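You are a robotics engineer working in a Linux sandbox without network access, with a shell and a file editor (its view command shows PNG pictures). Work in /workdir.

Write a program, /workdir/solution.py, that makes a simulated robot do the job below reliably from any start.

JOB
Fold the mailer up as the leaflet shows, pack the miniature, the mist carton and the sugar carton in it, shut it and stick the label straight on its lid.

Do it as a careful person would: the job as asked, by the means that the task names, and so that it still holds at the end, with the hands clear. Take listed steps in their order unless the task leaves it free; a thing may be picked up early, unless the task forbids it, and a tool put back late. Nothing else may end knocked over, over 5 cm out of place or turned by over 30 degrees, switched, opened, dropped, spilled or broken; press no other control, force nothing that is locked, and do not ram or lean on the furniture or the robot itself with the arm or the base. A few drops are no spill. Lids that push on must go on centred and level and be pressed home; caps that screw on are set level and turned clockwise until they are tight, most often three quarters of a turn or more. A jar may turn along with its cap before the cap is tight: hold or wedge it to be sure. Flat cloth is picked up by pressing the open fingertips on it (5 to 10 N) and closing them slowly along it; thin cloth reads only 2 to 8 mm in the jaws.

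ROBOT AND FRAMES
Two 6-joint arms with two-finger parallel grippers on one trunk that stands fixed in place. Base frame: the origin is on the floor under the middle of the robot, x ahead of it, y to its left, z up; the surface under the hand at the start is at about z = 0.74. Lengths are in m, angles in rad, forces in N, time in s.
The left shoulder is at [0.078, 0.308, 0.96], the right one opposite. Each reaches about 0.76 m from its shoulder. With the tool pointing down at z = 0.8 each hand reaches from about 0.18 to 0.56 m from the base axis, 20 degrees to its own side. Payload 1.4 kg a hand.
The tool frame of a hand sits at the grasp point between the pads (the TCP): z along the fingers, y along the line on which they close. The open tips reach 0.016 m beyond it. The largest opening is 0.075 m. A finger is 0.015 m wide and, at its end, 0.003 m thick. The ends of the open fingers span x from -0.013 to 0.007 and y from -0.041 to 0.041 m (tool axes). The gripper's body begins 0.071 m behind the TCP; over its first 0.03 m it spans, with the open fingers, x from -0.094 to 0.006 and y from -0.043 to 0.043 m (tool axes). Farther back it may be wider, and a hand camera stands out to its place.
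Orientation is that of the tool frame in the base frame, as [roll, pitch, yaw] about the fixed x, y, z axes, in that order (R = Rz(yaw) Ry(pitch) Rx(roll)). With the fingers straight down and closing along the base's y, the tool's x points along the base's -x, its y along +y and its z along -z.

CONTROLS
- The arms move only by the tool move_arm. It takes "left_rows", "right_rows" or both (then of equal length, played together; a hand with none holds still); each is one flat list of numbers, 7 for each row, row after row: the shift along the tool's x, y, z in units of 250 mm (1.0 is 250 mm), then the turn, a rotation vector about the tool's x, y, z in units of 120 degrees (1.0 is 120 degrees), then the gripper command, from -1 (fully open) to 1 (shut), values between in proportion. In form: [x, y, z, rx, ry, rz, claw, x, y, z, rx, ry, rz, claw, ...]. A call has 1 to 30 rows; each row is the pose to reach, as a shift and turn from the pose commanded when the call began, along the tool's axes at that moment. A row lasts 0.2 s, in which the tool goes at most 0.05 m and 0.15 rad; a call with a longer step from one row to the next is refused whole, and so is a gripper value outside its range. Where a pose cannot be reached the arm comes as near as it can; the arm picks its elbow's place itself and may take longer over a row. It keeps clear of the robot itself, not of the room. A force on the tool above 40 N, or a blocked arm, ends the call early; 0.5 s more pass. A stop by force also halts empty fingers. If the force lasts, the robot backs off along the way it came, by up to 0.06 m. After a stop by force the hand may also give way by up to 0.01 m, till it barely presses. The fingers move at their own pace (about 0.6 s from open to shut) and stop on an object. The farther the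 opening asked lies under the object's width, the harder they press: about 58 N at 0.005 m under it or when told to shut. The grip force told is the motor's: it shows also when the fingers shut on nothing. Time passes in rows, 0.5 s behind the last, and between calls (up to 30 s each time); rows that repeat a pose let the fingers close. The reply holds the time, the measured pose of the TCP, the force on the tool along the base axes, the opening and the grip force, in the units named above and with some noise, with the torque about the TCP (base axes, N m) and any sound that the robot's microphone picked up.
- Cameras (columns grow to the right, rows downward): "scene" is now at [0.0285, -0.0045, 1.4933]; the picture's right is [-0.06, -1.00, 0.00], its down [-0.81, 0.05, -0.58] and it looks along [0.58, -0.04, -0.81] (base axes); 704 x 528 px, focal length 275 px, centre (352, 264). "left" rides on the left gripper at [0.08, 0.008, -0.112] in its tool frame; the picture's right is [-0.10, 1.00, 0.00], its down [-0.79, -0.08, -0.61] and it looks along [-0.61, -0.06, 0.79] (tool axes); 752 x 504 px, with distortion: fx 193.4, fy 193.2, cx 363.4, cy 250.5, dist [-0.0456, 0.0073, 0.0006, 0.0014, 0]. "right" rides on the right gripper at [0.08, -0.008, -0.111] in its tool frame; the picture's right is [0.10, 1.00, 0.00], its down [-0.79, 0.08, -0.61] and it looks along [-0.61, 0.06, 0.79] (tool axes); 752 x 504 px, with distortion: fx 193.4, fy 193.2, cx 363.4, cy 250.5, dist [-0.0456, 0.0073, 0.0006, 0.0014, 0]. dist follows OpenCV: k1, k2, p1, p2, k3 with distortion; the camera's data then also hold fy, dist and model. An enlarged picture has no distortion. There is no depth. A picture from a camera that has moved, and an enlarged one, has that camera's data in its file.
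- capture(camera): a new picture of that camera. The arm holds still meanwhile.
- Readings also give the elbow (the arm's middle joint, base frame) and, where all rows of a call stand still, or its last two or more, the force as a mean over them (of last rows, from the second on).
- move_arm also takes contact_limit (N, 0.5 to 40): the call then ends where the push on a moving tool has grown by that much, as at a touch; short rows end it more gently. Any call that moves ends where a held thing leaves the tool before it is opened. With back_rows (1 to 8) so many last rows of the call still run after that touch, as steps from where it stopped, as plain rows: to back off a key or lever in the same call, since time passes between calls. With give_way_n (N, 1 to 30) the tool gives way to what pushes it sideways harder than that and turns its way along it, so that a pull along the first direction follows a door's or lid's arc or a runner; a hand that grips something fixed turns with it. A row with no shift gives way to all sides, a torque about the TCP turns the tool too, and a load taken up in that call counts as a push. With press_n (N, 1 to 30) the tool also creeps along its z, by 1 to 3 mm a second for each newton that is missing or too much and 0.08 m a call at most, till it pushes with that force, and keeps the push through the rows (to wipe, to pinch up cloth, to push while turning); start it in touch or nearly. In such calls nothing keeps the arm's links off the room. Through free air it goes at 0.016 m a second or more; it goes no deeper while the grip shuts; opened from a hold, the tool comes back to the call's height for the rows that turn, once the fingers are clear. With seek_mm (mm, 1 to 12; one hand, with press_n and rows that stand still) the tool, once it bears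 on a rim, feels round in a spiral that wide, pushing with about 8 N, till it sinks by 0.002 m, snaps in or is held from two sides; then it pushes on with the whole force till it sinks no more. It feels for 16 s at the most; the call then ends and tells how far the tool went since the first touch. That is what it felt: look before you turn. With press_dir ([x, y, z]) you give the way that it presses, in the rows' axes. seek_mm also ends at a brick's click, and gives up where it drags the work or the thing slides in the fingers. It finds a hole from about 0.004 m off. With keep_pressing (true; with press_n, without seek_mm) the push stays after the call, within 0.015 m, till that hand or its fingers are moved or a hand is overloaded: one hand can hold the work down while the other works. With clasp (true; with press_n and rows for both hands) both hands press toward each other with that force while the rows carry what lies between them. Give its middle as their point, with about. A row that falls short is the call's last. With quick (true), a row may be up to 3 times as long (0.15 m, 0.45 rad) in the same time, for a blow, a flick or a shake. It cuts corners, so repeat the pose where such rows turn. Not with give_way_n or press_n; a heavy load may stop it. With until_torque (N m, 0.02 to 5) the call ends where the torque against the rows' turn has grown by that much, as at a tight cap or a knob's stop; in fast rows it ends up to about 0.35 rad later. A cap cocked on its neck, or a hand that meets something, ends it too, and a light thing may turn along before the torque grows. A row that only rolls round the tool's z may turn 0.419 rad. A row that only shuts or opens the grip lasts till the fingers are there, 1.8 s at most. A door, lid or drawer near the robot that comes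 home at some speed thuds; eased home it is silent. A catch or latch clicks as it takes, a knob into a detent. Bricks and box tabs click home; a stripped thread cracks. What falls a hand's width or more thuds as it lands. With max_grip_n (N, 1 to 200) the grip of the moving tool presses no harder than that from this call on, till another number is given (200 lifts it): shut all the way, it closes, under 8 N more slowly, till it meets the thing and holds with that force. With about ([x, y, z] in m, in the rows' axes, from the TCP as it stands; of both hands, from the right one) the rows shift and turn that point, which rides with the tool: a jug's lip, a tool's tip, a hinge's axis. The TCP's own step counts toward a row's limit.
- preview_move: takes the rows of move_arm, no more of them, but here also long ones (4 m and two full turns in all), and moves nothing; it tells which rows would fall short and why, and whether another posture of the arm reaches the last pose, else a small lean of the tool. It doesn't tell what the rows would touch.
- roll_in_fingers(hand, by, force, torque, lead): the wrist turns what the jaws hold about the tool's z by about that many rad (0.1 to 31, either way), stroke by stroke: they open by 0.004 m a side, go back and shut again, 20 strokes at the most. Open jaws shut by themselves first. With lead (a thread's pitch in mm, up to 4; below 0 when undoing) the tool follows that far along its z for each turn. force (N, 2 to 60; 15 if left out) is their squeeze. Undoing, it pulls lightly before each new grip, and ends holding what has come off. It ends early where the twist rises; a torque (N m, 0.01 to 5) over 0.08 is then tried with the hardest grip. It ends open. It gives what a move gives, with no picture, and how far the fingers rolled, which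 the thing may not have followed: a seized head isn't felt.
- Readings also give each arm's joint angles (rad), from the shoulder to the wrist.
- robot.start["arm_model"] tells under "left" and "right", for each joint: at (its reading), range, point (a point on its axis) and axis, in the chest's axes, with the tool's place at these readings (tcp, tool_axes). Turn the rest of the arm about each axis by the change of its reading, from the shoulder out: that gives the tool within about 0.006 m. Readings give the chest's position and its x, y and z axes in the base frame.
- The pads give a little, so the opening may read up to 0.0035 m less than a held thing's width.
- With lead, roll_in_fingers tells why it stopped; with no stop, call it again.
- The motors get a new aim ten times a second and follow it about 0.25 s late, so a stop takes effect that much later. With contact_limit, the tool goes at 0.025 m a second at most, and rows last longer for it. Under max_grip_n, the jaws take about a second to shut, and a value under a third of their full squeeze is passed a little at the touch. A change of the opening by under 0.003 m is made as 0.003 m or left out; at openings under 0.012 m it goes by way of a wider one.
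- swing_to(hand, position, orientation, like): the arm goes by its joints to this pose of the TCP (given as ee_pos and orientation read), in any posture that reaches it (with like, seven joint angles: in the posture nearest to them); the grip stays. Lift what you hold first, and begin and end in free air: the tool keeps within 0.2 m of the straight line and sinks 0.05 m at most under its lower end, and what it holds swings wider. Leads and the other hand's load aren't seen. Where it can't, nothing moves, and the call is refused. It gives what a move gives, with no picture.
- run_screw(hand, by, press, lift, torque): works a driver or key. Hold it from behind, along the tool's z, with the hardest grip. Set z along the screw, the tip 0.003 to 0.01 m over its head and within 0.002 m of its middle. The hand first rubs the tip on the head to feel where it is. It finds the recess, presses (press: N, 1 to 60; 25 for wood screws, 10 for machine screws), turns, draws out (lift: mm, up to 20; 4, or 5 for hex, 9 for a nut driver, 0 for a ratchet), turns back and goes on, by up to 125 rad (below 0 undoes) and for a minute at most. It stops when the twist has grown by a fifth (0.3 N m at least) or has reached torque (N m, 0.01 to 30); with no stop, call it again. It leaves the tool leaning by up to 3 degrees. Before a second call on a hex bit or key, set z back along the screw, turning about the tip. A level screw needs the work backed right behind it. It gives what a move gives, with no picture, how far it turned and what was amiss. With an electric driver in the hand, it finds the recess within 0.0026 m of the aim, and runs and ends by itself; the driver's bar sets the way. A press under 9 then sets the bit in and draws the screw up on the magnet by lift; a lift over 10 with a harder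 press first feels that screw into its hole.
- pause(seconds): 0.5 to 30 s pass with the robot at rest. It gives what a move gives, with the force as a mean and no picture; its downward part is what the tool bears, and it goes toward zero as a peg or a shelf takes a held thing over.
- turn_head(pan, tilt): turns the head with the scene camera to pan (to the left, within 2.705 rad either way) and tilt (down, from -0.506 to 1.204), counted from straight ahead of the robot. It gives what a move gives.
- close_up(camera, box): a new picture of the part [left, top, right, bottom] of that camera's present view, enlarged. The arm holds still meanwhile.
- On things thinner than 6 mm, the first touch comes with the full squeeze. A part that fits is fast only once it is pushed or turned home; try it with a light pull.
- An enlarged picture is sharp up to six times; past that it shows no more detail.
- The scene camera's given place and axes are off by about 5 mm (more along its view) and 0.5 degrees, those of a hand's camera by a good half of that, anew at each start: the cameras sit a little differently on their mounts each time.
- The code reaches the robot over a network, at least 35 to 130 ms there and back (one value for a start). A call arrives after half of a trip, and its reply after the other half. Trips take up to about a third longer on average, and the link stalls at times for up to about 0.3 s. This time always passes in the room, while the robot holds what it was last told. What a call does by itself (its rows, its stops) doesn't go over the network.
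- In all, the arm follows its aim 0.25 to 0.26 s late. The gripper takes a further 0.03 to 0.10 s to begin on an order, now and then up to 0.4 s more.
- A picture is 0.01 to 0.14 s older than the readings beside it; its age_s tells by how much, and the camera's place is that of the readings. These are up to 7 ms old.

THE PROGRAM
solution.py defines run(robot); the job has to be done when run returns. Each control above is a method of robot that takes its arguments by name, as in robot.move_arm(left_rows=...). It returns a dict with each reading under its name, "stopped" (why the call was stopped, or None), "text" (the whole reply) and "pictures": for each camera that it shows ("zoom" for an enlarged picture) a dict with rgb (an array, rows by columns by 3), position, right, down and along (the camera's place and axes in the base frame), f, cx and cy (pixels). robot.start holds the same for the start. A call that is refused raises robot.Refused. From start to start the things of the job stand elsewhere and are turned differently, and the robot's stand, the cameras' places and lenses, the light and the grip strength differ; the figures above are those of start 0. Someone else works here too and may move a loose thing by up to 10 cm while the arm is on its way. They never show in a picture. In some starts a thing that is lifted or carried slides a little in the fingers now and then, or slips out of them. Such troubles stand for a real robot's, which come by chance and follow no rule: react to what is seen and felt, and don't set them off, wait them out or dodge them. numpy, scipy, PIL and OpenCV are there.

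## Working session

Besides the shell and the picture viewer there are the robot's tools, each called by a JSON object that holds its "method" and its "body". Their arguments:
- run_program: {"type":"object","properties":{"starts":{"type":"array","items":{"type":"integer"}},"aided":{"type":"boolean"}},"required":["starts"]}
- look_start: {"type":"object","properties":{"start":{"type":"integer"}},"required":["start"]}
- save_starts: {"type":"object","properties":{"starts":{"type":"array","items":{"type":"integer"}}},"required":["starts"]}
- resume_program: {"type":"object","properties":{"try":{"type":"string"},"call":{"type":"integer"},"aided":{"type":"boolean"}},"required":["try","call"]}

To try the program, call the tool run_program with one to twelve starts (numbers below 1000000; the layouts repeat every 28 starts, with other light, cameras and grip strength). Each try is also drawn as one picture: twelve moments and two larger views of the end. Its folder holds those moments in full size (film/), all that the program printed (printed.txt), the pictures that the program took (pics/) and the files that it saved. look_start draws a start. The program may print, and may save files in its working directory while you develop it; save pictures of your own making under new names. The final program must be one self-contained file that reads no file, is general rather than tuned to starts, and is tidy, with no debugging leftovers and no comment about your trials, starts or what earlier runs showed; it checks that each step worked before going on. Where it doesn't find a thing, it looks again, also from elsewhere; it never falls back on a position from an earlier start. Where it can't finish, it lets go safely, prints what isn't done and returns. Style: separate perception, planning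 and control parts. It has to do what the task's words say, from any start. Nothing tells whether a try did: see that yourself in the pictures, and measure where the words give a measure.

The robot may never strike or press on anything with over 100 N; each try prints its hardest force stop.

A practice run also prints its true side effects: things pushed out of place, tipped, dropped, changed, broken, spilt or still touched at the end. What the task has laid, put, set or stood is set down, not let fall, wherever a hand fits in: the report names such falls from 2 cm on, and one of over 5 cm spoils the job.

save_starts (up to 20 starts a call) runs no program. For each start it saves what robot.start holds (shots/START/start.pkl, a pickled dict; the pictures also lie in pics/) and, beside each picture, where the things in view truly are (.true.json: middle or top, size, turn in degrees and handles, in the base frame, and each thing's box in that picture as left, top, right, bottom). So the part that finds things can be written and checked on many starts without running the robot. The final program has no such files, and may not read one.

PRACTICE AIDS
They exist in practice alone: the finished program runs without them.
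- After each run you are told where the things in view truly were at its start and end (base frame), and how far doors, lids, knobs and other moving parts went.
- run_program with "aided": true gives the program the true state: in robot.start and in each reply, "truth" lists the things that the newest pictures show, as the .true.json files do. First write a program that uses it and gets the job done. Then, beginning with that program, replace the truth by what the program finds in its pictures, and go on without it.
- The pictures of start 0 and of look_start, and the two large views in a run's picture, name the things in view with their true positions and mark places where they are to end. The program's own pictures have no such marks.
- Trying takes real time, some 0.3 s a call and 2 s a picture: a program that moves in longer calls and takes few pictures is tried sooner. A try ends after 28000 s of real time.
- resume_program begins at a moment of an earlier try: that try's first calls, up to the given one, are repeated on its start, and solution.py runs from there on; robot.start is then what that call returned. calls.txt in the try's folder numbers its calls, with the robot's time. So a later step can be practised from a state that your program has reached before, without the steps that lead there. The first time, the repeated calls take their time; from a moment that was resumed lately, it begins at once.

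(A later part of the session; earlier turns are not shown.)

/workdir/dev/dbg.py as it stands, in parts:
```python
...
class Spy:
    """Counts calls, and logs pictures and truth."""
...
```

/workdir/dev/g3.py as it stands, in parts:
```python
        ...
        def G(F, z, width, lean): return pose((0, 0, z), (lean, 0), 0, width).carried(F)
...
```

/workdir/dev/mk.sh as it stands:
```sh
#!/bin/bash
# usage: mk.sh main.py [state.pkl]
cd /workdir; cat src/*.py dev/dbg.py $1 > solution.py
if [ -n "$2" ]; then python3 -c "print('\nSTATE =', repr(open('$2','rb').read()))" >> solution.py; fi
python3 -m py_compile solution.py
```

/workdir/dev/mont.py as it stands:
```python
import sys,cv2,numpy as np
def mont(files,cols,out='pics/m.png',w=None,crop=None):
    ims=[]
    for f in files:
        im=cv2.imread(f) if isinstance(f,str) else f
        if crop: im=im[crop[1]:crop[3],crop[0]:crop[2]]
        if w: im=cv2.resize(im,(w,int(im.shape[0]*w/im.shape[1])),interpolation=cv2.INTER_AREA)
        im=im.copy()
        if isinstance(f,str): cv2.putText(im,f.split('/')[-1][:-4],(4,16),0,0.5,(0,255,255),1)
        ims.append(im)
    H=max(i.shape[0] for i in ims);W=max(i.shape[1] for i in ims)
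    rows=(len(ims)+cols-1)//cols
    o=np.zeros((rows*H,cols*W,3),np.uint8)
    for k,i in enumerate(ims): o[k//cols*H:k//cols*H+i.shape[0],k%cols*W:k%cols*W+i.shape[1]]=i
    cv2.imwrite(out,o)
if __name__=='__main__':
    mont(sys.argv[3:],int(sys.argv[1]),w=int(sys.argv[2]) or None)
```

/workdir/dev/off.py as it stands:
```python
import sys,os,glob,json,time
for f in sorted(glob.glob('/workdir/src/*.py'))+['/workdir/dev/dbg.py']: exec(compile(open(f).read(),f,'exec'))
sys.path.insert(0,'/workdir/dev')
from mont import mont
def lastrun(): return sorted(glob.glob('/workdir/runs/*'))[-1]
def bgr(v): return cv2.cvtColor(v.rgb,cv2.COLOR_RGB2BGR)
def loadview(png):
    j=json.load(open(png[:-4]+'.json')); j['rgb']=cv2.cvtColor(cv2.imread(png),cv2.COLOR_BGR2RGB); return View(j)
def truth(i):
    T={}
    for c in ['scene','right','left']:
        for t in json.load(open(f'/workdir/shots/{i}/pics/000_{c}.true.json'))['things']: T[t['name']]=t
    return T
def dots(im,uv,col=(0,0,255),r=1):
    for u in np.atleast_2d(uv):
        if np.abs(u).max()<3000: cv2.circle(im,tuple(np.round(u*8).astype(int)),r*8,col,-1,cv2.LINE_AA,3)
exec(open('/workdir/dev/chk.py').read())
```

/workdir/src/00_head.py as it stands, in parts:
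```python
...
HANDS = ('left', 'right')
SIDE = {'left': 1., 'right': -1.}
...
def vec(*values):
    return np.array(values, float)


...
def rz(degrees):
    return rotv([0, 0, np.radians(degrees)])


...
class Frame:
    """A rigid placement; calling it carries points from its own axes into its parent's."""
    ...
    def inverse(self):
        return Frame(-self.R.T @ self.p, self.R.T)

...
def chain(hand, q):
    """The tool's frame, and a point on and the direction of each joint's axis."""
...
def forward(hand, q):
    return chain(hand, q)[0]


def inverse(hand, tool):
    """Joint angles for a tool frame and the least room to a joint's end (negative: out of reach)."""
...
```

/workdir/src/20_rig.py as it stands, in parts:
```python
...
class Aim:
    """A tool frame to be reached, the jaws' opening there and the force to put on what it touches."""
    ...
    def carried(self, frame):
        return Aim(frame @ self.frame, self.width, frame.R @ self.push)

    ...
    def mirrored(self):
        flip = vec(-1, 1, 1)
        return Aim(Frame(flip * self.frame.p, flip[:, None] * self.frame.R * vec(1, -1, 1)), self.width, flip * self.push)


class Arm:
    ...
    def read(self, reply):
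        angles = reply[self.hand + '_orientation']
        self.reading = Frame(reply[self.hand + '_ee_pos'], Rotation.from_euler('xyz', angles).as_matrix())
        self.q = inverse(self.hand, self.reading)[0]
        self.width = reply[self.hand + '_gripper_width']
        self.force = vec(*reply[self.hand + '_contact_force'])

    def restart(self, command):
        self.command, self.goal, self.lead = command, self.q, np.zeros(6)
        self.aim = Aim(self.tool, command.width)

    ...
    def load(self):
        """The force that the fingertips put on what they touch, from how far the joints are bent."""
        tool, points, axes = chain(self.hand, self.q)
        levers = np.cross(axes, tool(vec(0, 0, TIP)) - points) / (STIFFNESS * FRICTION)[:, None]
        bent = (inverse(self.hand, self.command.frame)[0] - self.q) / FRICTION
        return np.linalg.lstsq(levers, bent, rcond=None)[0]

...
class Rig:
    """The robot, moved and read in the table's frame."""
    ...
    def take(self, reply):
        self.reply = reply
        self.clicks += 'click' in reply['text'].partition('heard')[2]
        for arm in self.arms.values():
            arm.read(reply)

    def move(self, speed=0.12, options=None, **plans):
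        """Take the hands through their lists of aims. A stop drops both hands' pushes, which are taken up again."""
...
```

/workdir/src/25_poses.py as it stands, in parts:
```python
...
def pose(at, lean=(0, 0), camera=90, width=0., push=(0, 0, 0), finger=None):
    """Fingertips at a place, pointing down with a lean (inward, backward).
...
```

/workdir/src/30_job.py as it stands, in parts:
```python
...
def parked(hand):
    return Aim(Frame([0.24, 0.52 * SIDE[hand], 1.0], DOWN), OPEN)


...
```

{"method": "resume_program", "body": {"try": "052_start5", "call": 570, "aided": true}}

```text
start 5: the program ran to its end; ended at 596 s after 119 calls; force stops 0; side effects: none; picture: runs/060_start5/film.png
truly, at the start (base frame, m): mailer middle [0.425, -0.045, 0.741], turned -96.0 degrees; miniature middle [0.374, 0.265, 0.75], turned -5.0 degrees; mailer inside top [0.429, -0.046, 0.743], turned -96.0 degrees; mist carton middle [0.59, 0.196, 0.748], turned -11.0 degrees; sugar carton middle [0.428, 0.373, 0.748], turned 153.0 degrees; label middle [0.407, -0.37, 0.815], turned -101.0 degrees; label feeder middle [0.456, -0.38, 0.777], turned -101.0 degrees; mailer right inner wall middle [0.405, -0.244, 0.741], turned to -0.0 degrees (shut 90.0, open 0.0); mailer right wall top middle [0.409, -0.208, 0.741], turned to -0.0 degrees (shut 90.0, open 0.0); mailer right front ear middle [0.336, -0.147, 0.741], turned to -0.0 degrees (shut 90.0, open 0.0); mailer right outer wall middle [0.412, -0.172, 0.741], turned to -0.0 degrees (shut 90.0, open 0.0); mailer right back ear middle [0.492, -0.163, 0.741], turned to 0.0 degrees (shut 90.0, open 0.0)
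truly, at the end (base frame, m): mailer middle [0.454, 0.022, 0.786], turned -85.0 degrees; miniature middle [0.471, 0.017, 0.769], turned -85.0 degrees; mailer inside top [0.456, 0.022, 0.783], turned -85.0 degrees; mist carton middle [0.394, 0.01, 0.748], turned -91.0 degrees; sugar carton middle [0.39, -0.001, 0.765], turned 87.0 degrees; label middle [0.407, -0.37, 0.815], turned -101.0 degrees; mailer left front ear middle [0.471, 0.114, 0.82], turned to 89.4 degrees (shut 90.0, open 0.0); mailer left outer wall middle [0.479, 0.118, 0.794], turned to 89.6 degrees (shut 90.0, open 0.0); mailer left inner wall middle [0.481, 0.111, 0.795], turned to 97.8 degrees (shut 90.0, open 0.0); mailer left wall top middle [0.512, 0.117, 0.802], turned to 81.5 degrees (shut 90.0, open 0.0); mailer left back ear middle [0.484, 0.115, 0.768], turned to 89.6 degrees (shut 90.0, open 0.0); mailer right front ear middle [0.486, -0.066, 0.82], turned to 89.4 degrees (shut 90.0, open 0.0); label feeder middle [0.456, -0.38, 0.777], turned -101.0 degrees; mailer front wall middle [0.475, 0.023, 0.84], turned to 89.4 degrees (shut 90.0, open 0.0); mailer right outer wall middle [0.495, -0.069, 0.794], turned to 89.7 degrees (shut 90.0, open 0.0); mailer right inner wall middle [0.496, -0.061, 0.795], turned to 98.8 degrees (shut 90.0, open 0.0)
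truly, parts that move: mailer right inner wall turns from 90 (shut) to 0 (open) degrees: -0 at the start, -0 to 98.8 on the way, 98.8 at the end; mailer right wall top turns from 90 (shut) to 0 (open) degrees: -0 at the start, -0 to 80.5 on the way, 80.5 at the end; mailer right front ear turns from 90 (shut) to 0 (open) degrees: -0 at the start, -0 to 89.5 on the way, 89.4 at the end; mailer right outer wall turns from 90 (shut) to 0 (open) degrees: -0 at the start, -0 to 89.7 on the way, 89.7 at the end; mailer right back ear turns from 90 (shut) to 0 (open) degrees: 0 at the start, 0 to 89.5 on the way, 89.5 at the end; mailer left front ear turns from 90 (shut) to 0 (open) degrees: 89.5 at the start, 89.4 to 89.8 on the way, 89.4 at the end; mailer left inner wall turns from 90 (shut) to 0 (open) degrees: 98.5 at the start, 97.8 to 98.7 on the way, 97.8 at the end; mailer left outer wall turns from 90 (shut) to 0 (open) degrees: 90 at the start, 89.6 to 90.3 on the way, 89.6 at the end
    miniature [-257.  -27.   10.] 85.0 0 w 0.0696 0.1
miniature 0
  down l tip 5,-1,5 aim 0,0,10 L [ 0.1 -0.1 -1.2] w 72.5
    miniature [-257.  -26.   10.] 85.0 0 w 0.0476 6.9
    miniature [-257.  -19.   55.] 85.0 1 w 0.0476 6.3
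    miniature [ 11.   0. 101.] -1.0 1 w 0.0476 6.9
kept 602
#604 in L(2,-2,13 e 2,-4,-6 L 0,0,-0 w48) bw=89 fw=90 lbe=90 lfe=89 liw=98 low=90 lwt=82 rfe=89 riw=99 row=90 |box 0,-1,1 -0 t0
    miniature [ 7. -3. 19.] -1.0 2 w 0.0476 6.6
#609 open L(2,-2,13 e 2,-4,-6 L 0,0,-0 w51) bw=89 fw=89 lbe=89 lfe=89 liw=98 low=90 lwt=82 rfe=89 riw=99 row=90 rwt=80 |box 0,-2,1 -1 t0
    miniature [ 7. -3. 13.] -1.0 0 w 0.0513 0.1
    miniature [ 7. -3. 13.] -1.0 0 w 0.0516 0.0
    mist carton [-191.  190.    8.] 79.0 0 w 0.0516 0.0
mist carton 20
  down l tip -0,-1,8 aim 0,0,7 L [-1.5 -0.4 -4.1] w 54.5
    mist carton [-188.  190.    9.] 79.0 0 w 0.0296 4.6
    mist carton [-192.  188.   48.] 79.0 1 w 0.0296 4.5
    mist carton [ 1.  0. 92.] -1.0 1 w 0.0296 4.6
kept 638
#640 in L(3,-2,29 e 3,-4,-7 L -0,0,-1 w30) bw=89 fw=89 lbe=90 lfe=89 liw=98 low=90 rfe=89 riw=99 row=90 rwt=80 |box -15,57,46 6 t76
    mist carton [-1. -3. 31.] -1.0 1 w 0.0296 4.7
#645 open L(3,-2,29 e 3,-4,-7 L -0,0,-1 w34) bw=89 fw=89 lbe=90 lfe=89 liw=98 low=90 rfe=89 riw=99 row=90 rwt=80 |box -15,57,46 6 t76
    mist carton [-2. -3.  8.] -1.0 0 w 0.0336 0.0
    mist carton [-2. -3.  8.] -1.0 0 w 0.0336 0.1
    sugar carton [-365.   25.    8.] -117.0 0 w 0.0336 0.1
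sugar carton 0
  down l tip 6,1,2 aim 0,0,6 L [ 0.1 -0.3 -1.7] w 74.5
    sugar carton [-363.   25.    8.] -116.0 0 w 0.0496 5.7
    sugar carton [-364.   29.   55.] -116.0 1 w 0.0496 5.4
    sugar carton [ 14.   2. 101.] -180.0 2 w 0.0496 6.0
kept 674
#676 in L(1,-2,46 e 1,-4,-6 L 0,0,-0 w50) bw=89 fw=89 lbe=90 lfe=89 liw=98 low=90 rfe=89 riw=99 row=90 rwt=80 |box -15,57,46 6 t76
    sugar carton [ 8. -3. 53.] -180.0 1 w 0.0496 5.6
#681 open L(1,-2,46 e 1,-4,-6 L 0,0,-0 w53) bw=89 fw=89 lbe=90 lfe=89 liw=98 low=90 rfe=89 riw=99 row=90 rwt=80 |box -15,57,46 6 t76
    sugar carton [ 9. -7. 25.] 177.0 0 w 0.0534 0.0
    sugar carton [ 9. -7. 25.] 177.0 0 w 0.0534 0.0
kept 689
```

```bash
cd /workdir && d=runs/060_start5; ls $d/pics | grep png | tr '\n' ' ' | tail -c 700; python3 - <<'E'
import sys,glob; sys.path.insert(0,'dev')
from mont import mont
f=sorted(glob.glob('runs/060_start5/pics/*_scene.png'))
mont(f[-20:-12],4,crop=(120,60,480,330))
E
cat > dev/g4.py <<'E'

def run(robot):
    g = Rig(Spy(robot)); rng = np.random.default_rng(1); log = []
    g.move(speed=0.2, left=[parked('left')], right=[parked('right')])
    spots = [((0.30,0.25,0.88),(0,0),90),((0.40,0.10,0.88),(0,0),0),((0.48,0.30,0.90),(0,15),90),((0.40,0.15,0.88),(50,0),90),((0.36,0.12,0.88),(0,20),90),((0.44,0.12,0.9),(50,0),0),((0.38,0.10,0.9),(20,40),20),((0.27,0.33,0.88),(0,0),130)]
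    for k, (P, lean, cam) in enumerate(spots):
        aims = {}
        for h in HANDS:
            a = pose((0,0,0), lean, cam, 40); a = a.mirrored() if h == 'left' else a
            aims[h] = [a.carried(Frame(vec(*P) * [1, SIDE[h], 1] + [0, SIDE[h] * 0.04, 0], rz(-90)))]
        try: g.move(0.2, **aims)
        except Trouble as e: print(e); continue
        q = {h: inverse(h, g.arms[h].command.frame)[0] for h in HANDS}; sign = rng.choice([-1, 1], 6)
        for n, rows in ((1, 3), (-1, 3), (1, 8), (-1, 8), (1, 2), (0, 8)):
            cmds = {}
            for h in HANDS:
                a = g.arms[h]; q0 = inverse(h, a.command.frame)[0]; q1 = q[h] + 0.035 * n * sign
                cmds[h] = (q0, q1, a.q.copy(), a.rows([Aim(forward(h, q0 + (q1 - q0) * (i + 1) / rows), 0.04) for i in range(rows)]))
            try: g.take(g.robot.move_arm(**{h + '_rows': c[3] for h, c in cmds.items()}))
            except robot.Refused as e: print(e); return
            log += [(h, k, rows, *c[:3], g.arms[h].q.copy()) for h, c in cmds.items()]
        for a in g.arms.values(): a.restart(a.command)
    pickle.dump(log, open('fric.pkl', 'wb'))
E
dev/mk.sh dev/g4.py
```

```text
628_zoom.png 629_scene.png 636_zoom.png 637_scene.png 650_scene.png 653_scene.png 660_scene.png 663_zoom.png 664_scene.png 665_zoom.png 668_zoom.png 669_scene.png 672_scene.png 673_scene.png 686_scene.png 689_scene.png 696_scene.png 699_zoom.png 700_scene.png 701_zoom.png 704_zoom.png 705_scene.png 708_scene.png 709_scene.png 722_scene.png 725_scene.png 732_scene.png 735_zoom.png 736_scene.png 737_zoom.png 740_zoom.png 741_scene.png 744_scene.png 747_zoom.png 
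```

View /workdir/pics/m.png

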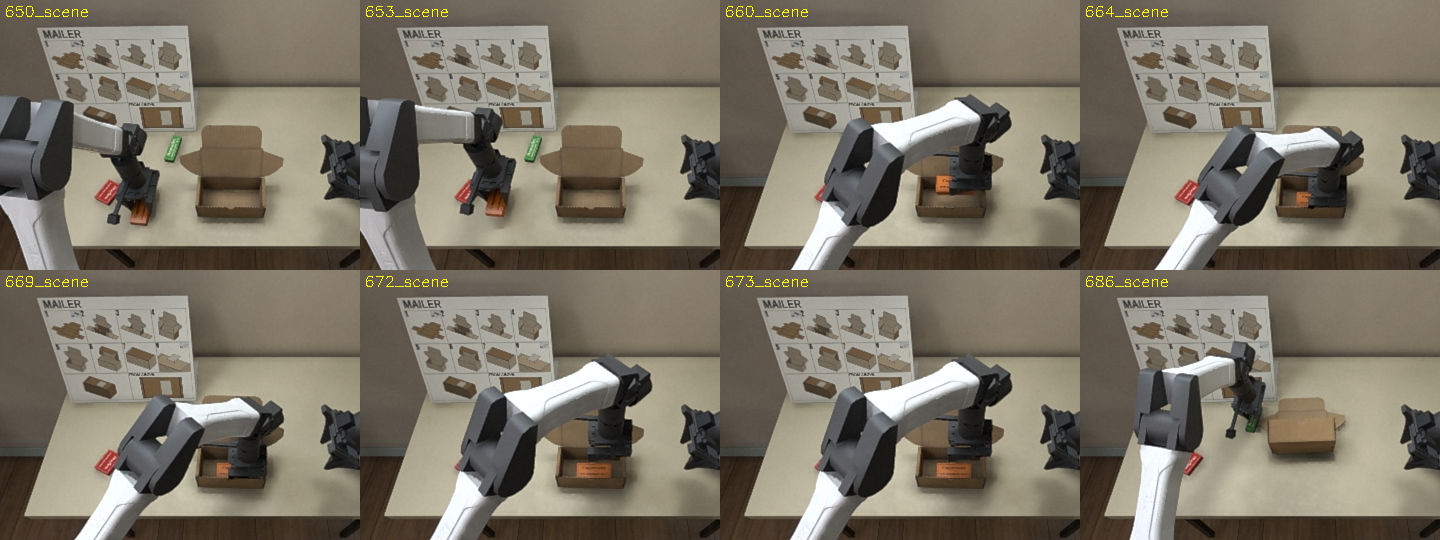

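{"method": "run_program", "body": {"starts": [5,0,9,15], "aided": true}}

```text
start 5: the program ran to its end; ended at 107 s after 66 calls; force stops 0; side effects: none; picture: runs/061_start5/film.png
truly, at the start (base frame, m): mailer middle [0.425, -0.045, 0.741], turned -96.0 degrees; miniature middle [0.374, 0.265, 0.75], turned -5.0 degrees; mailer inside top [0.429, -0.046, 0.743], turned -96.0 degrees; mist carton middle [0.59, 0.196, 0.748], turned -11.0 degrees; sugar carton middle [0.428, 0.373, 0.748], turned 153.0 degrees; label middle [0.407, -0.37, 0.815], turned -101.0 degrees; label feeder middle [0.456, -0.38, 0.777], turned -101.0 degrees; mailer right inner wall middle [0.405, -0.244, 0.741], turned to -0.0 degrees (shut 90.0, open 0.0); mailer right wall top middle [0.409, -0.208, 0.741], turned to -0.0 degrees (shut 90.0, open 0.0); mailer right front ear middle [0.336, -0.147, 0.741], turned to -0.0 degrees (shut 90.0, open 0.0); mailer right outer wall middle [0.412, -0.172, 0.741], turned to -0.0 degrees (shut 90.0, open 0.0); mailer right back ear middle [0.492, -0.163, 0.741], turned to 0.0 degrees (shut 90.0, open 0.0)
truly, at the end (base frame, m): mailer middle [0.425, -0.045, 0.741], turned -96.0 degrees; miniature middle [0.374, 0.265, 0.75], turned -5.0 degrees; mailer inside top [0.429, -0.046, 0.743], turned -96.0 degrees; mist carton middle [0.59, 0.196, 0.748], turned -11.0 degrees; sugar carton middle [0.428, 0.373, 0.748], turned 153.0 degrees; label middle [0.407, -0.37, 0.815], turned -101.0 degrees; label feeder middle [0.456, -0.38, 0.777], turned -101.0 degrees; mailer right inner wall middle [0.405, -0.244, 0.741], turned to -0.0 degrees (shut 90.0, open 0.0); mailer right wall top middle [0.409,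 -0.208, 0.741], turned to -0.0 degrees (shut 90.0, open 0.0); mailer right front ear middle [0.336, -0.147, 0.741], turned to -0.0 degrees (shut 90.0, open 0.0); mailer right outer wall middle [0.412, -0.172, 0.741], turned to -0.0 degrees (shut 90.0, open 0.0); mailer left inner wall middle [0.444, 0.154, 0.741], turned to -0.0 degrees (shut 90.0, open 0.0); mailer right back ear middle [0.492, -0.163, 0.741], turned to 0.0 degrees (shut 90.0, open 0.0); mailer left wall top middle [0.441, 0.118, 0.741], turned to -0.0 degrees (shut 90.0, open 0.0); mailer left front ear middle [0.358, 0.072, 0.741], turned to -0.0 degrees (shut 90.0, open 0.0); mailer left outer wall middle [0.437, 0.081, 0.741], turned to -0.0 degrees (shut 90.0, open 0.0)
truly, parts that move: mailer right inner wall turns from 90 (shut) to 0 (open) degrees: -0 at the start, -0 to -0 on the way, -0 at the end; mailer right wall top turns from 90 (shut) to 0 (open) degrees: -0 at the start, -0 to -0 on the way, -0 at the end; mailer right front ear turns from 90 (shut) to 0 (open) degrees: -0 at the start, -0 to -0 on the way, -0 at the end; mailer right outer wall turns from 90 (shut) to 0 (open) degrees: -0 at the start, -0 to -0 on the way, -0 at the end; mailer right back ear turns from 90 (shut) to 0 (open) degrees: 0 at the start, 0 to 0 on the way, 0 at the end; mailer left inner wall turns from 90 (shut) to 0 (open) degrees: -0 at the start, -0 to -0 on the way, -0 at the end; mailer left wall top turns from 90 (shut) to 0 (open) degrees: -0 at the start, -0 to -0 on the way, -0 at the end; mailer left front ear turns from 90 (shut) to 0 (open) degrees: -0 at the start, -0 to -0 on the way, -0 at the end
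#13 TEXT left hand out of reach, approached as far as the arm can: row 3 (row 3: the arm would meet the other arm; short by 0.004 m and 0.017 rad) / left joints allow a turn about the tool's z of: [0.873, -3.316] / right joints allow a turn about the tool's z of: [3.316, -0.873]

start 0: the program ran to its end; ended at 106 s after 66 calls; force stops 0; side effects: none; picture: runs/061_start0/film.png
truly, at the start (base frame, m): mailer middle [0.472, -0.188, 0.741], turned -115.0 degrees; miniature middle [0.372, 0.128, 0.75], turned 23.0 degrees; mailer inside top [0.476, -0.19, 0.743], turned -115.0 degrees; mist carton middle [0.47, 0.213, 0.748], turned -78.0 degrees; sugar carton middle [0.559, 0.101, 0.748], turned -76.0 degrees; label middle [0.55, -0.471, 0.815], turned -84.0 degrees; mailer right front ear middle [0.354, -0.254, 0.741], turned to -0.0 degrees (shut 90.0, open 0.0); mailer right outer wall middle [0.418, -0.303, 0.741], turned to -0.0 degrees (shut 90.0, open 0.0); mailer right wall top middle [0.402, -0.336, 0.741], turned to -0.0 degrees (shut 90.0, open 0.0); mailer right inner wall middle [0.387, -0.368, 0.741], turned to -0.0 degrees (shut 90.0, open 0.0); mailer front wall middle [0.4, -0.154, 0.741], turned to 0.0 degrees (shut 90.0, open 0.0); mailer right back ear middle [0.496, -0.321, 0.741], turned to 0.0 degrees (shut 90.0, open 0.0); mailer back wall middle [0.544, -0.222, 0.741], turned to -0.0 degrees (shut 90.0, open 0.0); mailer right lid wing middle [0.569, -0.351, 0.741], turned to 0.0 degrees (shut 90.0, open 0.0); mailer left front ear middle [0.448, -0.055, 0.741], turned to -0.0 degrees (shut 90.0, open 0.0); mailer lid middle [0.615, -0.256, 0.741], turned to -0.0 degrees (shut 90.0, open 0.0)
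truly, at the end (base frame, m): mailer middle [0.472, -0.188, 0.741], turned -115.0 degrees; miniature middle [0.372, 0.128, 0.75], turned 23.0 degrees; mailer inside top [0.476, -0.19, 0.743], turned -115.0 degrees; mist carton middle [0.47, 0.213, 0.748], turned -78.0 degrees; sugar carton middle [0.559, 0.101, 0.748], turned -76.0 degrees; label middle [0.55, -0.471, 0.815], turned -84.0 degrees; mailer right inner wall middle [0.387, -0.368, 0.741], turned to -0.0 degrees (shut 90.0, open 0.0); mailer right wall top middle [0.402, -0.336, 0.741], turned to -0.0 degrees (shut 90.0, open 0.0); mailer right front ear middle [0.354, -0.254, 0.741], turned to -0.0 degrees (shut 90.0, open 0.0); mailer right outer wall middle [0.418, -0.303, 0.741], turned to -0.0 degrees (shut 90.0, open 0.0); mailer right back ear middle [0.496, -0.321, 0.741], turned to 0.0 degrees (shut 90.0, open 0.0); mailer front wall middle [0.4, -0.154, 0.741], turned to 0.0 degrees (shut 90.0, open 0.0); mailer right lid wing middle [0.569, -0.351, 0.741], turned to 0.0 degrees (shut 90.0, open 0.0); mailer back wall middle [0.544, -0.222, 0.741], turned to -0.0 degrees (shut 90.0, open 0.0); label feeder middle [0.6, -0.466, 0.777], turned -84.0 degrees; mailer lid middle [0.615, -0.256, 0.741], turned to -0.0 degrees (shut 90.0, open 0.0)
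truly, parts that move: mailer right front ear turns from 90 (shut) to 0 (open) degrees: -0 at the start, -0 to -0 on the way, -0 at the end; mailer right outer wall turns from 90 (shut) to 0 (open) degrees: -0 at the start, -0 to -0 on the way, -0 at the end; mailer right wall top turns from 90 (shut) to 0 (open) degrees: -0 at the start, -0 to -0 on the way, -0 at the end; mailer right inner wall turns from 90 (shut) to 0 (open) degrees: -0 at the start, -0 to -0 on the way, -0 at the end; mailer front wall turns from 90 (shut) to 0 (open) degrees: 0 at the start, 0 to 0 on the way, 0 at the end; mailer right back ear turns from 90 (shut) to 0 (open) degrees: 0 at the start, 0 to 0 on the way, 0 at the end; mailer back wall turns from 90 (shut) to 0 (open) degrees: -0 at the start, -0 to -0 on the way, -0 at the end; mailer right lid wing turns from 90 (shut) to 0 (open) degrees: 0 at the start, 0 to 0 on the way, 0 at the end
#13 TEXT left hand out of reach, approached as far as the arm can: row 3 (row 3: the arm would meet the other arm; short by 0.003 m and 0.017 rad) / left joints allow a turn about the tool's z of: [0.873, -3.316] / right joints allow a turn about the tool's z of: [3.316, -0.873]

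start 9: the program ran to its end; ended at 105 s after 66 calls; force stops 0; side effects: none; picture: runs/061_start9/film.png
truly, at the start (base frame, m): mailer middle [0.407, -0.098, 0.741], turned -96.0 degrees; miniature middle [0.366, 0.369, 0.75], turned 95.0 degrees; mailer inside top [0.411, -0.098, 0.743], turned -96.0 degrees; mist carton middle [0.528, 0.111, 0.748], turned 109.0 degrees; sugar carton middle [0.615, 0.227, 0.748], turned 146.0 degrees; label middle [0.493, -0.399, 0.815], turned -69.0 degrees; mailer front wall middle [0.327, -0.089, 0.741], turned to -0.0 degrees (shut 90.0, open 0.0); mailer right front ear middle [0.317, -0.199, 0.741], turned to -0.0 degrees (shut 90.0, open 0.0); mailer right outer wall middle [0.394, -0.224, 0.741], turned to -0.0 degrees (shut 90.0, open 0.0); mailer left front ear middle [0.34, 0.02, 0.741], turned to -0.0 degrees (shut 90.0, open 0.0); mailer right wall top middle [0.39, -0.26, 0.741], turned to -0.0 degrees (shut 90.0, open 0.0); mailer back wall middle [0.486, -0.106, 0.741], turned to -0.0 degrees (shut 90.0, open 0.0); mailer right inner wall middle [0.386, -0.296, 0.741], turned to -0.0 degrees (shut 90.0, open 0.0); mailer right back ear middle [0.473, -0.215, 0.741], turned to 0.0 degrees (shut 90.0, open 0.0); mailer left outer wall middle [0.42, 0.029, 0.741], turned to -0.0 degrees (shut 90.0, open 0.0); mailer left wall top middle [0.424, 0.065, 0.741], turned to -0.0 degrees (shut 90.0, open 0.0)
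truly, at the end (base frame, m): mailer middle [0.407, -0.098, 0.741], turned -96.0 degrees; miniature middle [0.366, 0.369, 0.75], turned 95.0 degrees; mailer inside top [0.411, -0.098, 0.743], turned -96.0 degrees; mist carton middle [0.528, 0.111, 0.748], turned 109.0 degrees; sugar carton middle [0.615, 0.227, 0.748], turned 146.0 degrees; label middle [0.493, -0.399, 0.815], turned -69.0 degrees; mailer right inner wall middle [0.386, -0.296, 0.741], turned to -0.0 degrees (shut 90.0, open 0.0); mailer right wall top middle [0.39, -0.26, 0.741], turned to -0.0 degrees (shut 90.0, open 0.0); mailer right front ear middle [0.317, -0.199, 0.741], turned to -0.0 degrees (shut 90.0, open 0.0); mailer right outer wall middle [0.394, -0.224, 0.741], turned to -0.0 degrees (shut 90.0, open 0.0); label feeder middle [0.54, -0.381, 0.777], turned -69.0 degrees; mailer right back ear middle [0.473, -0.215, 0.741], turned to 0.0 degrees (shut 90.0, open 0.0); mailer front wall middle [0.327, -0.089, 0.741], turned to -0.0 degrees (shut 90.0, open 0.0); mailer right lid wing middle [0.552, -0.219, 0.741], turned to 0.0 degrees (shut 90.0, open 0.0); mailer left inner wall middle [0.427, 0.101, 0.741], turned to -0.0 degrees (shut 90.0, open 0.0); mailer back wall middle [0.486, -0.106, 0.741], turned to -0.0 degrees (shut 90.0, open 0.0)
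truly, parts that move: mailer front wall turns from 90 (shut) to 0 (open) degrees: -0 at the start, -0 to -0 on the way, -0 at the end; mailer right front ear turns from 90 (shut) to 0 (open) degrees: -0 at the start, -0 to -0 on the way, -0 at the end; mailer right outer wall turns from 90 (shut) to 0 (open) degrees: -0 at the start, -0 to -0 on the way, -0 at the end; mailer left front ear turns from 90 (shut) to 0 (open) degrees: -0 at the start, -0 to -0 on the way, -0 at the end; mailer right wall top turns from 90 (shut) to 0 (open) degrees: -0 at the start, -0 to -0 on the way, -0 at the end; mailer back wall turns from 90 (shut) to 0 (open) degrees: -0 at the start, -0 to -0 on the way, -0 at the end; mailer right inner wall turns from 90 (shut) to 0 (open) degrees: -0 at the start, -0 to -0 on the way, -0 at the end; mailer right back ear turns from 90 (shut) to 0 (open) degrees: 0 at the start, 0 to 0 on the way, 0 at the end
#13 TEXT left hand out of reach, approached as far as the arm can: row 3 (row 3: the arm would meet the other arm; short by 0.003 m and 0.017 rad) / left joints allow a turn about the tool's z of: [0.873, -3.316] / right joints allow a turn about the tool's z of: [3.316, -0.873]

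start 15: the program ran to its end; ended at 103 s after 66 calls; force stops 0; side effects: none; picture: runs/061_start15/film.png
truly, at the start (base frame, m): mailer middle [0.467, -0.038, 0.741], turned -80.0 degrees; miniature middle [0.458, 0.294, 0.75], turned -175.0 degrees; mailer inside top [0.471, -0.037, 0.743], turned -80.0 degrees; mist carton middle [0.582, 0.298, 0.748], turned 65.0 degrees; sugar carton middle [0.638, 0.41, 0.748], turned -8.0 degrees; label middle [0.384, -0.379, 0.815], turned -93.0 degrees; label feeder middle [0.434, -0.382, 0.777], turned -93.0 degrees; mailer right inner wall middle [0.502, -0.235, 0.741], turned to -0.0 degrees (shut 90.0, open 0.0); mailer right wall top middle [0.495, -0.199, 0.741], turned to -0.0 degrees (shut 90.0, open 0.0); mailer right front ear middle [0.409, -0.16, 0.741], turned to -0.0 degrees (shut 90.0, open 0.0); mailer right outer wall middle [0.489, -0.163, 0.741], turned to -0.0 degrees (shut 90.0, open 0.0)
truly, at the end (base frame, m): mailer middle [0.467, -0.038, 0.741], turned -80.0 degrees; miniature middle [0.458, 0.294, 0.75], turned -175.0 degrees; mailer inside top [0.471, -0.037, 0.743], turned -80.0 degrees; mist carton middle [0.582, 0.298, 0.748], turned 65.0 degrees; sugar carton middle [0.638, 0.41, 0.748], turned -8.0 degrees; label middle [0.384, -0.379, 0.815], turned -93.0 degrees; label feeder middle [0.434, -0.382, 0.777], turned -93.0 degrees; mailer right front ear middle [0.409, -0.16, 0.741], turned to -0.0 degrees (shut 90.0, open 0.0); mailer right inner wall middle [0.502, -0.235, 0.741], turned to -0.0 degrees (shut 90.0, open 0.0); mailer left inner wall middle [0.432, 0.159, 0.741], turned to -0.0 degrees (shut 90.0, open 0.0); mailer right wall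 top middle [0.495, -0.199, 0.741], turned to -0.0 degrees (shut 90.0, open 0.0); mailer right outer wall middle [0.489, -0.163, 0.741], turned to -0.0 degrees (shut 90.0, open 0.0); mailer left wall top middle [0.438, 0.123, 0.741], turned to -0.0 degrees (shut 90.0, open 0.0); mailer left front ear middle [0.37, 0.057, 0.741], turned to -0.0 degrees (shut 90.0, open 0.0); mailer front wall middle [0.388, -0.052, 0.741], turned to 0.0 degrees (shut 90.0, open 0.0); mailer left outer wall middle [0.444, 0.087, 0.741], turned to -0.0 degrees (shut 90.0, open 0.0)
truly, parts that move: mailer right inner wall turns from 90 (shut) to 0 (open) degrees: -0 at the start, -0 to -0 on the way, -0 at the end; mailer right wall top turns from 90 (shut) to 0 (open) degrees: -0 at the start, -0 to -0 on the way, -0 at the end; mailer right front ear turns from 90 (shut) to 0 (open) degrees: -0 at the start, -0 to -0 on the way, -0 at the end; mailer right outer wall turns from 90 (shut) to 0 (open) degrees: -0 at the start, -0 to -0 on the way, -0 at the end; mailer left inner wall turns from 90 (shut) to 0 (open) degrees: -0 at the start, -0 to -0 on the way, -0 at the end; mailer left wall top turns from 90 (shut) to 0 (open) degrees: -0 at the start, -0 to -0 on the way, -0 at the end; mailer left front ear turns from 90 (shut) to 0 (open) degrees: -0 at the start, -0 to -0 on the way, -0 at the end; mailer left outer wall turns from 90 (shut) to 0 (open) degrees: -0 at the start, -0 to -0 on the way, -0 at the end
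#13 TEXT left hand out of reach, approached as far as the arm can: row 3 (row 3: the arm would meet the other arm; short by 0.004 m and 0.017 rad) / left joints allow a turn about the tool's z of: [0.873, -3.316] / right joints allow a turn about the tool's z of: [3.316, -0.873]
```

```bash
cd /workdir && cat > /tmp/d.py <<'E'
exec(open('/workdir/dev/off.py').read())
def grav(h,q):
    t,P,ax=chain(h,q); ms=[((P[1]+P[2])/2,1.3,1),((P[2]+P[3])/2,1.0,2),((P[3]+P[4])/2,0.45,3),(P[4]+0.05*t.R[:,2],0.8,5)]
    return np.array([sum(np.cross(ax[j],c-P[j])[2]*m*9.81 for c,m,k in ms if k>=j) for j in range(6)])
for s in (5,0,9,15):
    log=pickle.load(open(f'runs/061_start{s}/fric.pkl','rb'))
    for h in HANDS:
        D=[r for r in log if r[0]==h and r[1]!=1]; out=f'{s:2d} {h[0]}'
        sg=np.array([np.sign(r[4]-r[3]) for r in D]); e=np.array([r[4]-r[6] for r in D])*1000; G=np.array([grav(h,r[6]) for r in D]); rows=np.array([r[2] for r in D])
        for j in range(6):
            A=np.c_[sg[:,j],np.ones(len(D))]
            if j in (1,): A=np.c_[A,sg[:,j]*(np.abs(G[:,j])-5)]
            x=np.linalg.lstsq(A,e[:,j],rcond=None)[0]; out+=' | '+' '.join(f'{v:4.1f}' for v in x)+f' ({np.std(e[:,j]-A@x):.1f})'
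        print(out)
log=pickle.load(open(f'runs/061_start5/fric.pkl','rb'))
for r in log:
    if r[0]=='left' and r[1] in (0,2,4): print(r[1],r[2],np.round((r[4]-r[3])*1000),np.round((r[4]-r[6])*1000),np.round(grav('left',r[6]),1))
E
python3 /tmp/d.py
```

```text
 5 l |  5.0 10.4 (6.1) | 11.2  9.2  1.1 (4.3) |  8.9 -12.2 (10.9) |  6.5 -8.0 (11.2) |  7.0  0.3 (3.4) |  6.5 -5.7 (6.9)
 5 r |  5.1 -1.4 (2.5) | 10.7 -2.9  1.0 (3.4) |  9.3  1.5 (4.5) |  6.3 -1.4 (4.8) |  7.0  0.0 (3.2) |  7.3 -0.7 (3.2)
 0 l |  3.4  8.5 (6.4) | 10.1  8.8  1.2 (4.6) |  9.4 -11.0 (11.2) |  5.2 -8.0 (11.9) |  8.8  0.5 (3.7) |  7.3 -7.5 (7.1)
 0 r |  4.7  0.2 (2.3) | 10.1  0.6  0.9 (3.2) |  8.7 -2.1 (3.9) |  8.3  0.4 (4.2) |  7.5  0.2 (3.1) |  5.1  1.1 (3.6)
 9 l |  5.5  9.3 (8.4) | 10.7 13.8  0.9 (7.4) |  9.3 -15.9 (17.3) |  7.6 -10.6 (18.3) |  7.2  1.0 (4.5) |  7.2 -13.5 (9.4)
 9 r |  3.6 -0.7 (2.7) | 10.9 -0.8  1.0 (3.5) | 10.1 -1.3 (4.2) |  7.6 -0.8 (4.5) |  8.2 -0.3 (2.6) |  5.9  1.2 (3.9)
15 l |  5.0 10.3 (7.4) |  9.8 13.0  1.2 (5.9) |  9.6 -13.6 (12.4) |  6.8 -11.3 (13.3) |  9.4  0.2 (3.8) |  8.1 -8.2 (8.4)
15 r |  4.1 -1.0 (1.6) | 11.0 -1.1  1.2 (3.3) |  9.4 -0.3 (3.2) |  7.0 -2.4 (3.7) |  7.6  0.3 (3.2) |  5.3  0.7 (3.3)
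0 3 [-35.  35.  35.  35. -35. -35.] [-2.  9.  7.  4. -4.  1.] [ 0.  -4.9 -3.8  0.1 -0.  -0. ]
0 3 [ 70. -70. -70. -70.  70.  70.] [  5.  -2. -14.  -5.   5.   7.] [ 0.  -4.8 -4.2 -0.1  0.  -0. ]
0 8 [-70.  70.  70.  70. -70. -70.] [-4.  7.  4.  4. -5. -3.] [ 0.  -4.9 -3.8  0.1 -0.   0. ]
0 8 [ 70. -70. -70. -70.  70.  70.] [  7.  -8. -10.  -8.   4.  10.] [ 0.  -4.9 -4.2 -0.1  0.   0. ]
0 2 [-70.  70.  70.  70. -70. -70.] [-5. 17.  6.  5. -8. -7.] [ 0.  -4.9 -3.8  0.1 -0.   0. ]
0 8 [ 35. -35. -35. -35.  35.  35.] [  7.  -8. -12.  -4.   8.   8.] [ 0.  -4.9 -3.9  0.1 -0.  -0. ]
2 3 [-35.  35. -35. -35.  35.  35.] [  8.  26. -35.  -8.   4.   4.] [ 0.  -8.4 -4.6 -0.3  0.   0. ]
2 3 [ 70. -70.  70.  70. -70. -70.] [ 20.  -6. -11.   3.  -3. -11.] [ 0.  -8.1 -4.5 -0.2 -0.   0. ]
2 8 [-70.  70. -70. -70.  70.  70.] [  9.  26. -34.  -8.   6.   4.] [ 0.  -8.4 -4.6 -0.3  0.  -0. ]
2 8 [ 70. -70.  70.  70. -70. -70.] [ 21.  -4. -14.   1.  -4.  -7.] [ 0.  -8.1 -4.5 -0.2 -0.  -0. ]
2 2 [-70.  70. -70. -70.  70.  70.] [ 15.  22. -27. -13.  10.   5.] [ 0.  -8.4 -4.6 -0.3  0.  -0. ]
2 8 [ 35. -35.  35.  35. -35. -35.] [ 20.  -4. -14.   4.  -6.  -9.] [ 0.  -8.3 -4.6 -0.3 -0.   0. ]
4 3 [ 35. -35. -35.  35. -35. -35.] [  9.  -5. -12.  -8.  -8. -20.] [ 0.  -5.1 -4.5 -0.4  0.1 -0. ]
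4 3 [-70.  70.  70. -70.  70.  70.] [  3.  22.   1. -24.  13.  -4.] [ 0.  -5.2 -4.3 -0.3  0.1 -0. ]
4 8 [ 70. -70. -70.  70. -70. -70.] [ 12.  -8.  -4. -15.  -3. -21.] [ 0.  -5.1 -4.5 -0.4  0.   0. ]
4 8 [-70.  70.  70. -70.  70.  70.] [  2.  17.   8. -29.   9.  -4.] [ 0.  -5.3 -4.3 -0.3  0.1  0. ]
4 2 [ 70. -70. -70.  70. -70. -70.] [ 16.  -2. -12.  -9.   1. -20.] [ 0.  -5.1 -4.5 -0.4  0.   0. ]
4 8 [-35.  35.  35. -35.  35.  35.] [  1.  24.  -3. -18.   8.  -7.] [ 0.  -5.1 -4.5 -0.4  0.1 -0. ]
```

```bash
cd /workdir && cat >> /tmp/d.py <<'E'
print()
D=[r for s in (5,0,9,15) for r in pickle.load(open(f'runs/061_start{s}/fric.pkl','rb')) if (r[0]=='right' and r[1]!=1) or r[1]==0]
sg=np.array([np.sign(r[4]-r[3]) for r in D]); e=np.array([r[4]-r[6] for r in D])*1000; G=np.array([grav(r[0],r[6]) for r in D]); v=np.array([abs(r[4]-r[3])[0]/r[2]/0.2 for r in D])
for u in np.unique(np.round(v,3)):
    m=np.round(v,3)==u; print(u,m.sum(),np.round((e*sg)[m].mean(0),1),np.round((e*sg)[m].std(0),1))
for k in range(8):
    m=np.array([r[1]==k for r in D])&(v<0.05)
    if m.any(): print(k,np.round(G[m].mean(0),1),np.round((e*sg)[m].mean(0),1),np.round(e[m&(sg[:,1]>0)][:,1].mean(),1),np.round(e[m&(sg[:,1]<0)][:,1].mean(),1),np.round(e[m&(sg[:,2]>0)][:,2].mean(),1),np.round(e[m&(sg[:,2]<0)][:,2].mean(),1))
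E
python3 /tmp/d.py | tail -14
```

```text
4 8 [-35.  35.  35. -35.  35.  35.] [  1.  24.  -3. -18.   8.  -7.] [ 0.  -5.1 -4.5 -0.4  0.1 -0. ]

0.022 32 [ 4.1 11.5  9.1  7.9  7.4  5.1] [2.3 3.9 4.4 3.2 2.9 3.4]
0.044 64 [ 4.3 11.4  9.6  6.8  7.3  6.1] [2.2 4.1 3.8 4.5 3.1 3.4]
0.058 32 [ 4.4 11.8  8.4  7.5  7.2  5.3] [2.4 4.1 4.  5.1 3.2 3.7]
0.117 32 [ 5.1 11.3 10.5  6.7  8.   7.8] [2.4 3.8 4.1 4.4 2.4 3.6]
0.175 32 [ 5.2 11.1  8.3  7.2  7.8  6.3] [4.  4.2 4.4 4.9 3.1 4.9]
0 [ 0.  -4.9 -4.   0.  -0.   0. ] [ 4.4 10.6  7.9  6.9  6.3  6.4] 9.6 -11.1 5.7 -9.1
2 [ 0.  -8.4 -4.6 -0.3 -0.   0. ] [ 5.  14.5  9.1  7.5  5.3  6.7] 10.1 -16.7 9.5 -8.3
3 [ 0.  -7.9 -3.7  0.1 -0.3  0. ] [ 3.4 12.6  8.7  4.6 10.4  6.7] 11.4 -14.8 8.1 -8.9
4 [ 0.  -5.2 -4.4 -0.4  0.1 -0. ] [4.2 9.7 8.6 6.6 7.1 6.8] 9.5 -10.2 8.1 -9.5
5 [ 0.  -7.5 -4.2 -0.1 -0.3 -0. ] [ 4.1 15.2 13.4 10.4  9.4  1.5] 14.4 -16.7 10.8 -14.7
6 [ 0.  -3.5 -4.6 -0.8  0.   0. ] [ 4.4  9.8 11.4  9.   8.3  4.6] 9.6 -10.3 11.5 -11.3
7 [ 0.  -4.3 -4.1  0.  -0.  -0. ] [4.2 8.1 8.7 5.4 5.6 6.7] 7.5 -9.4 8.0 -10.1
```

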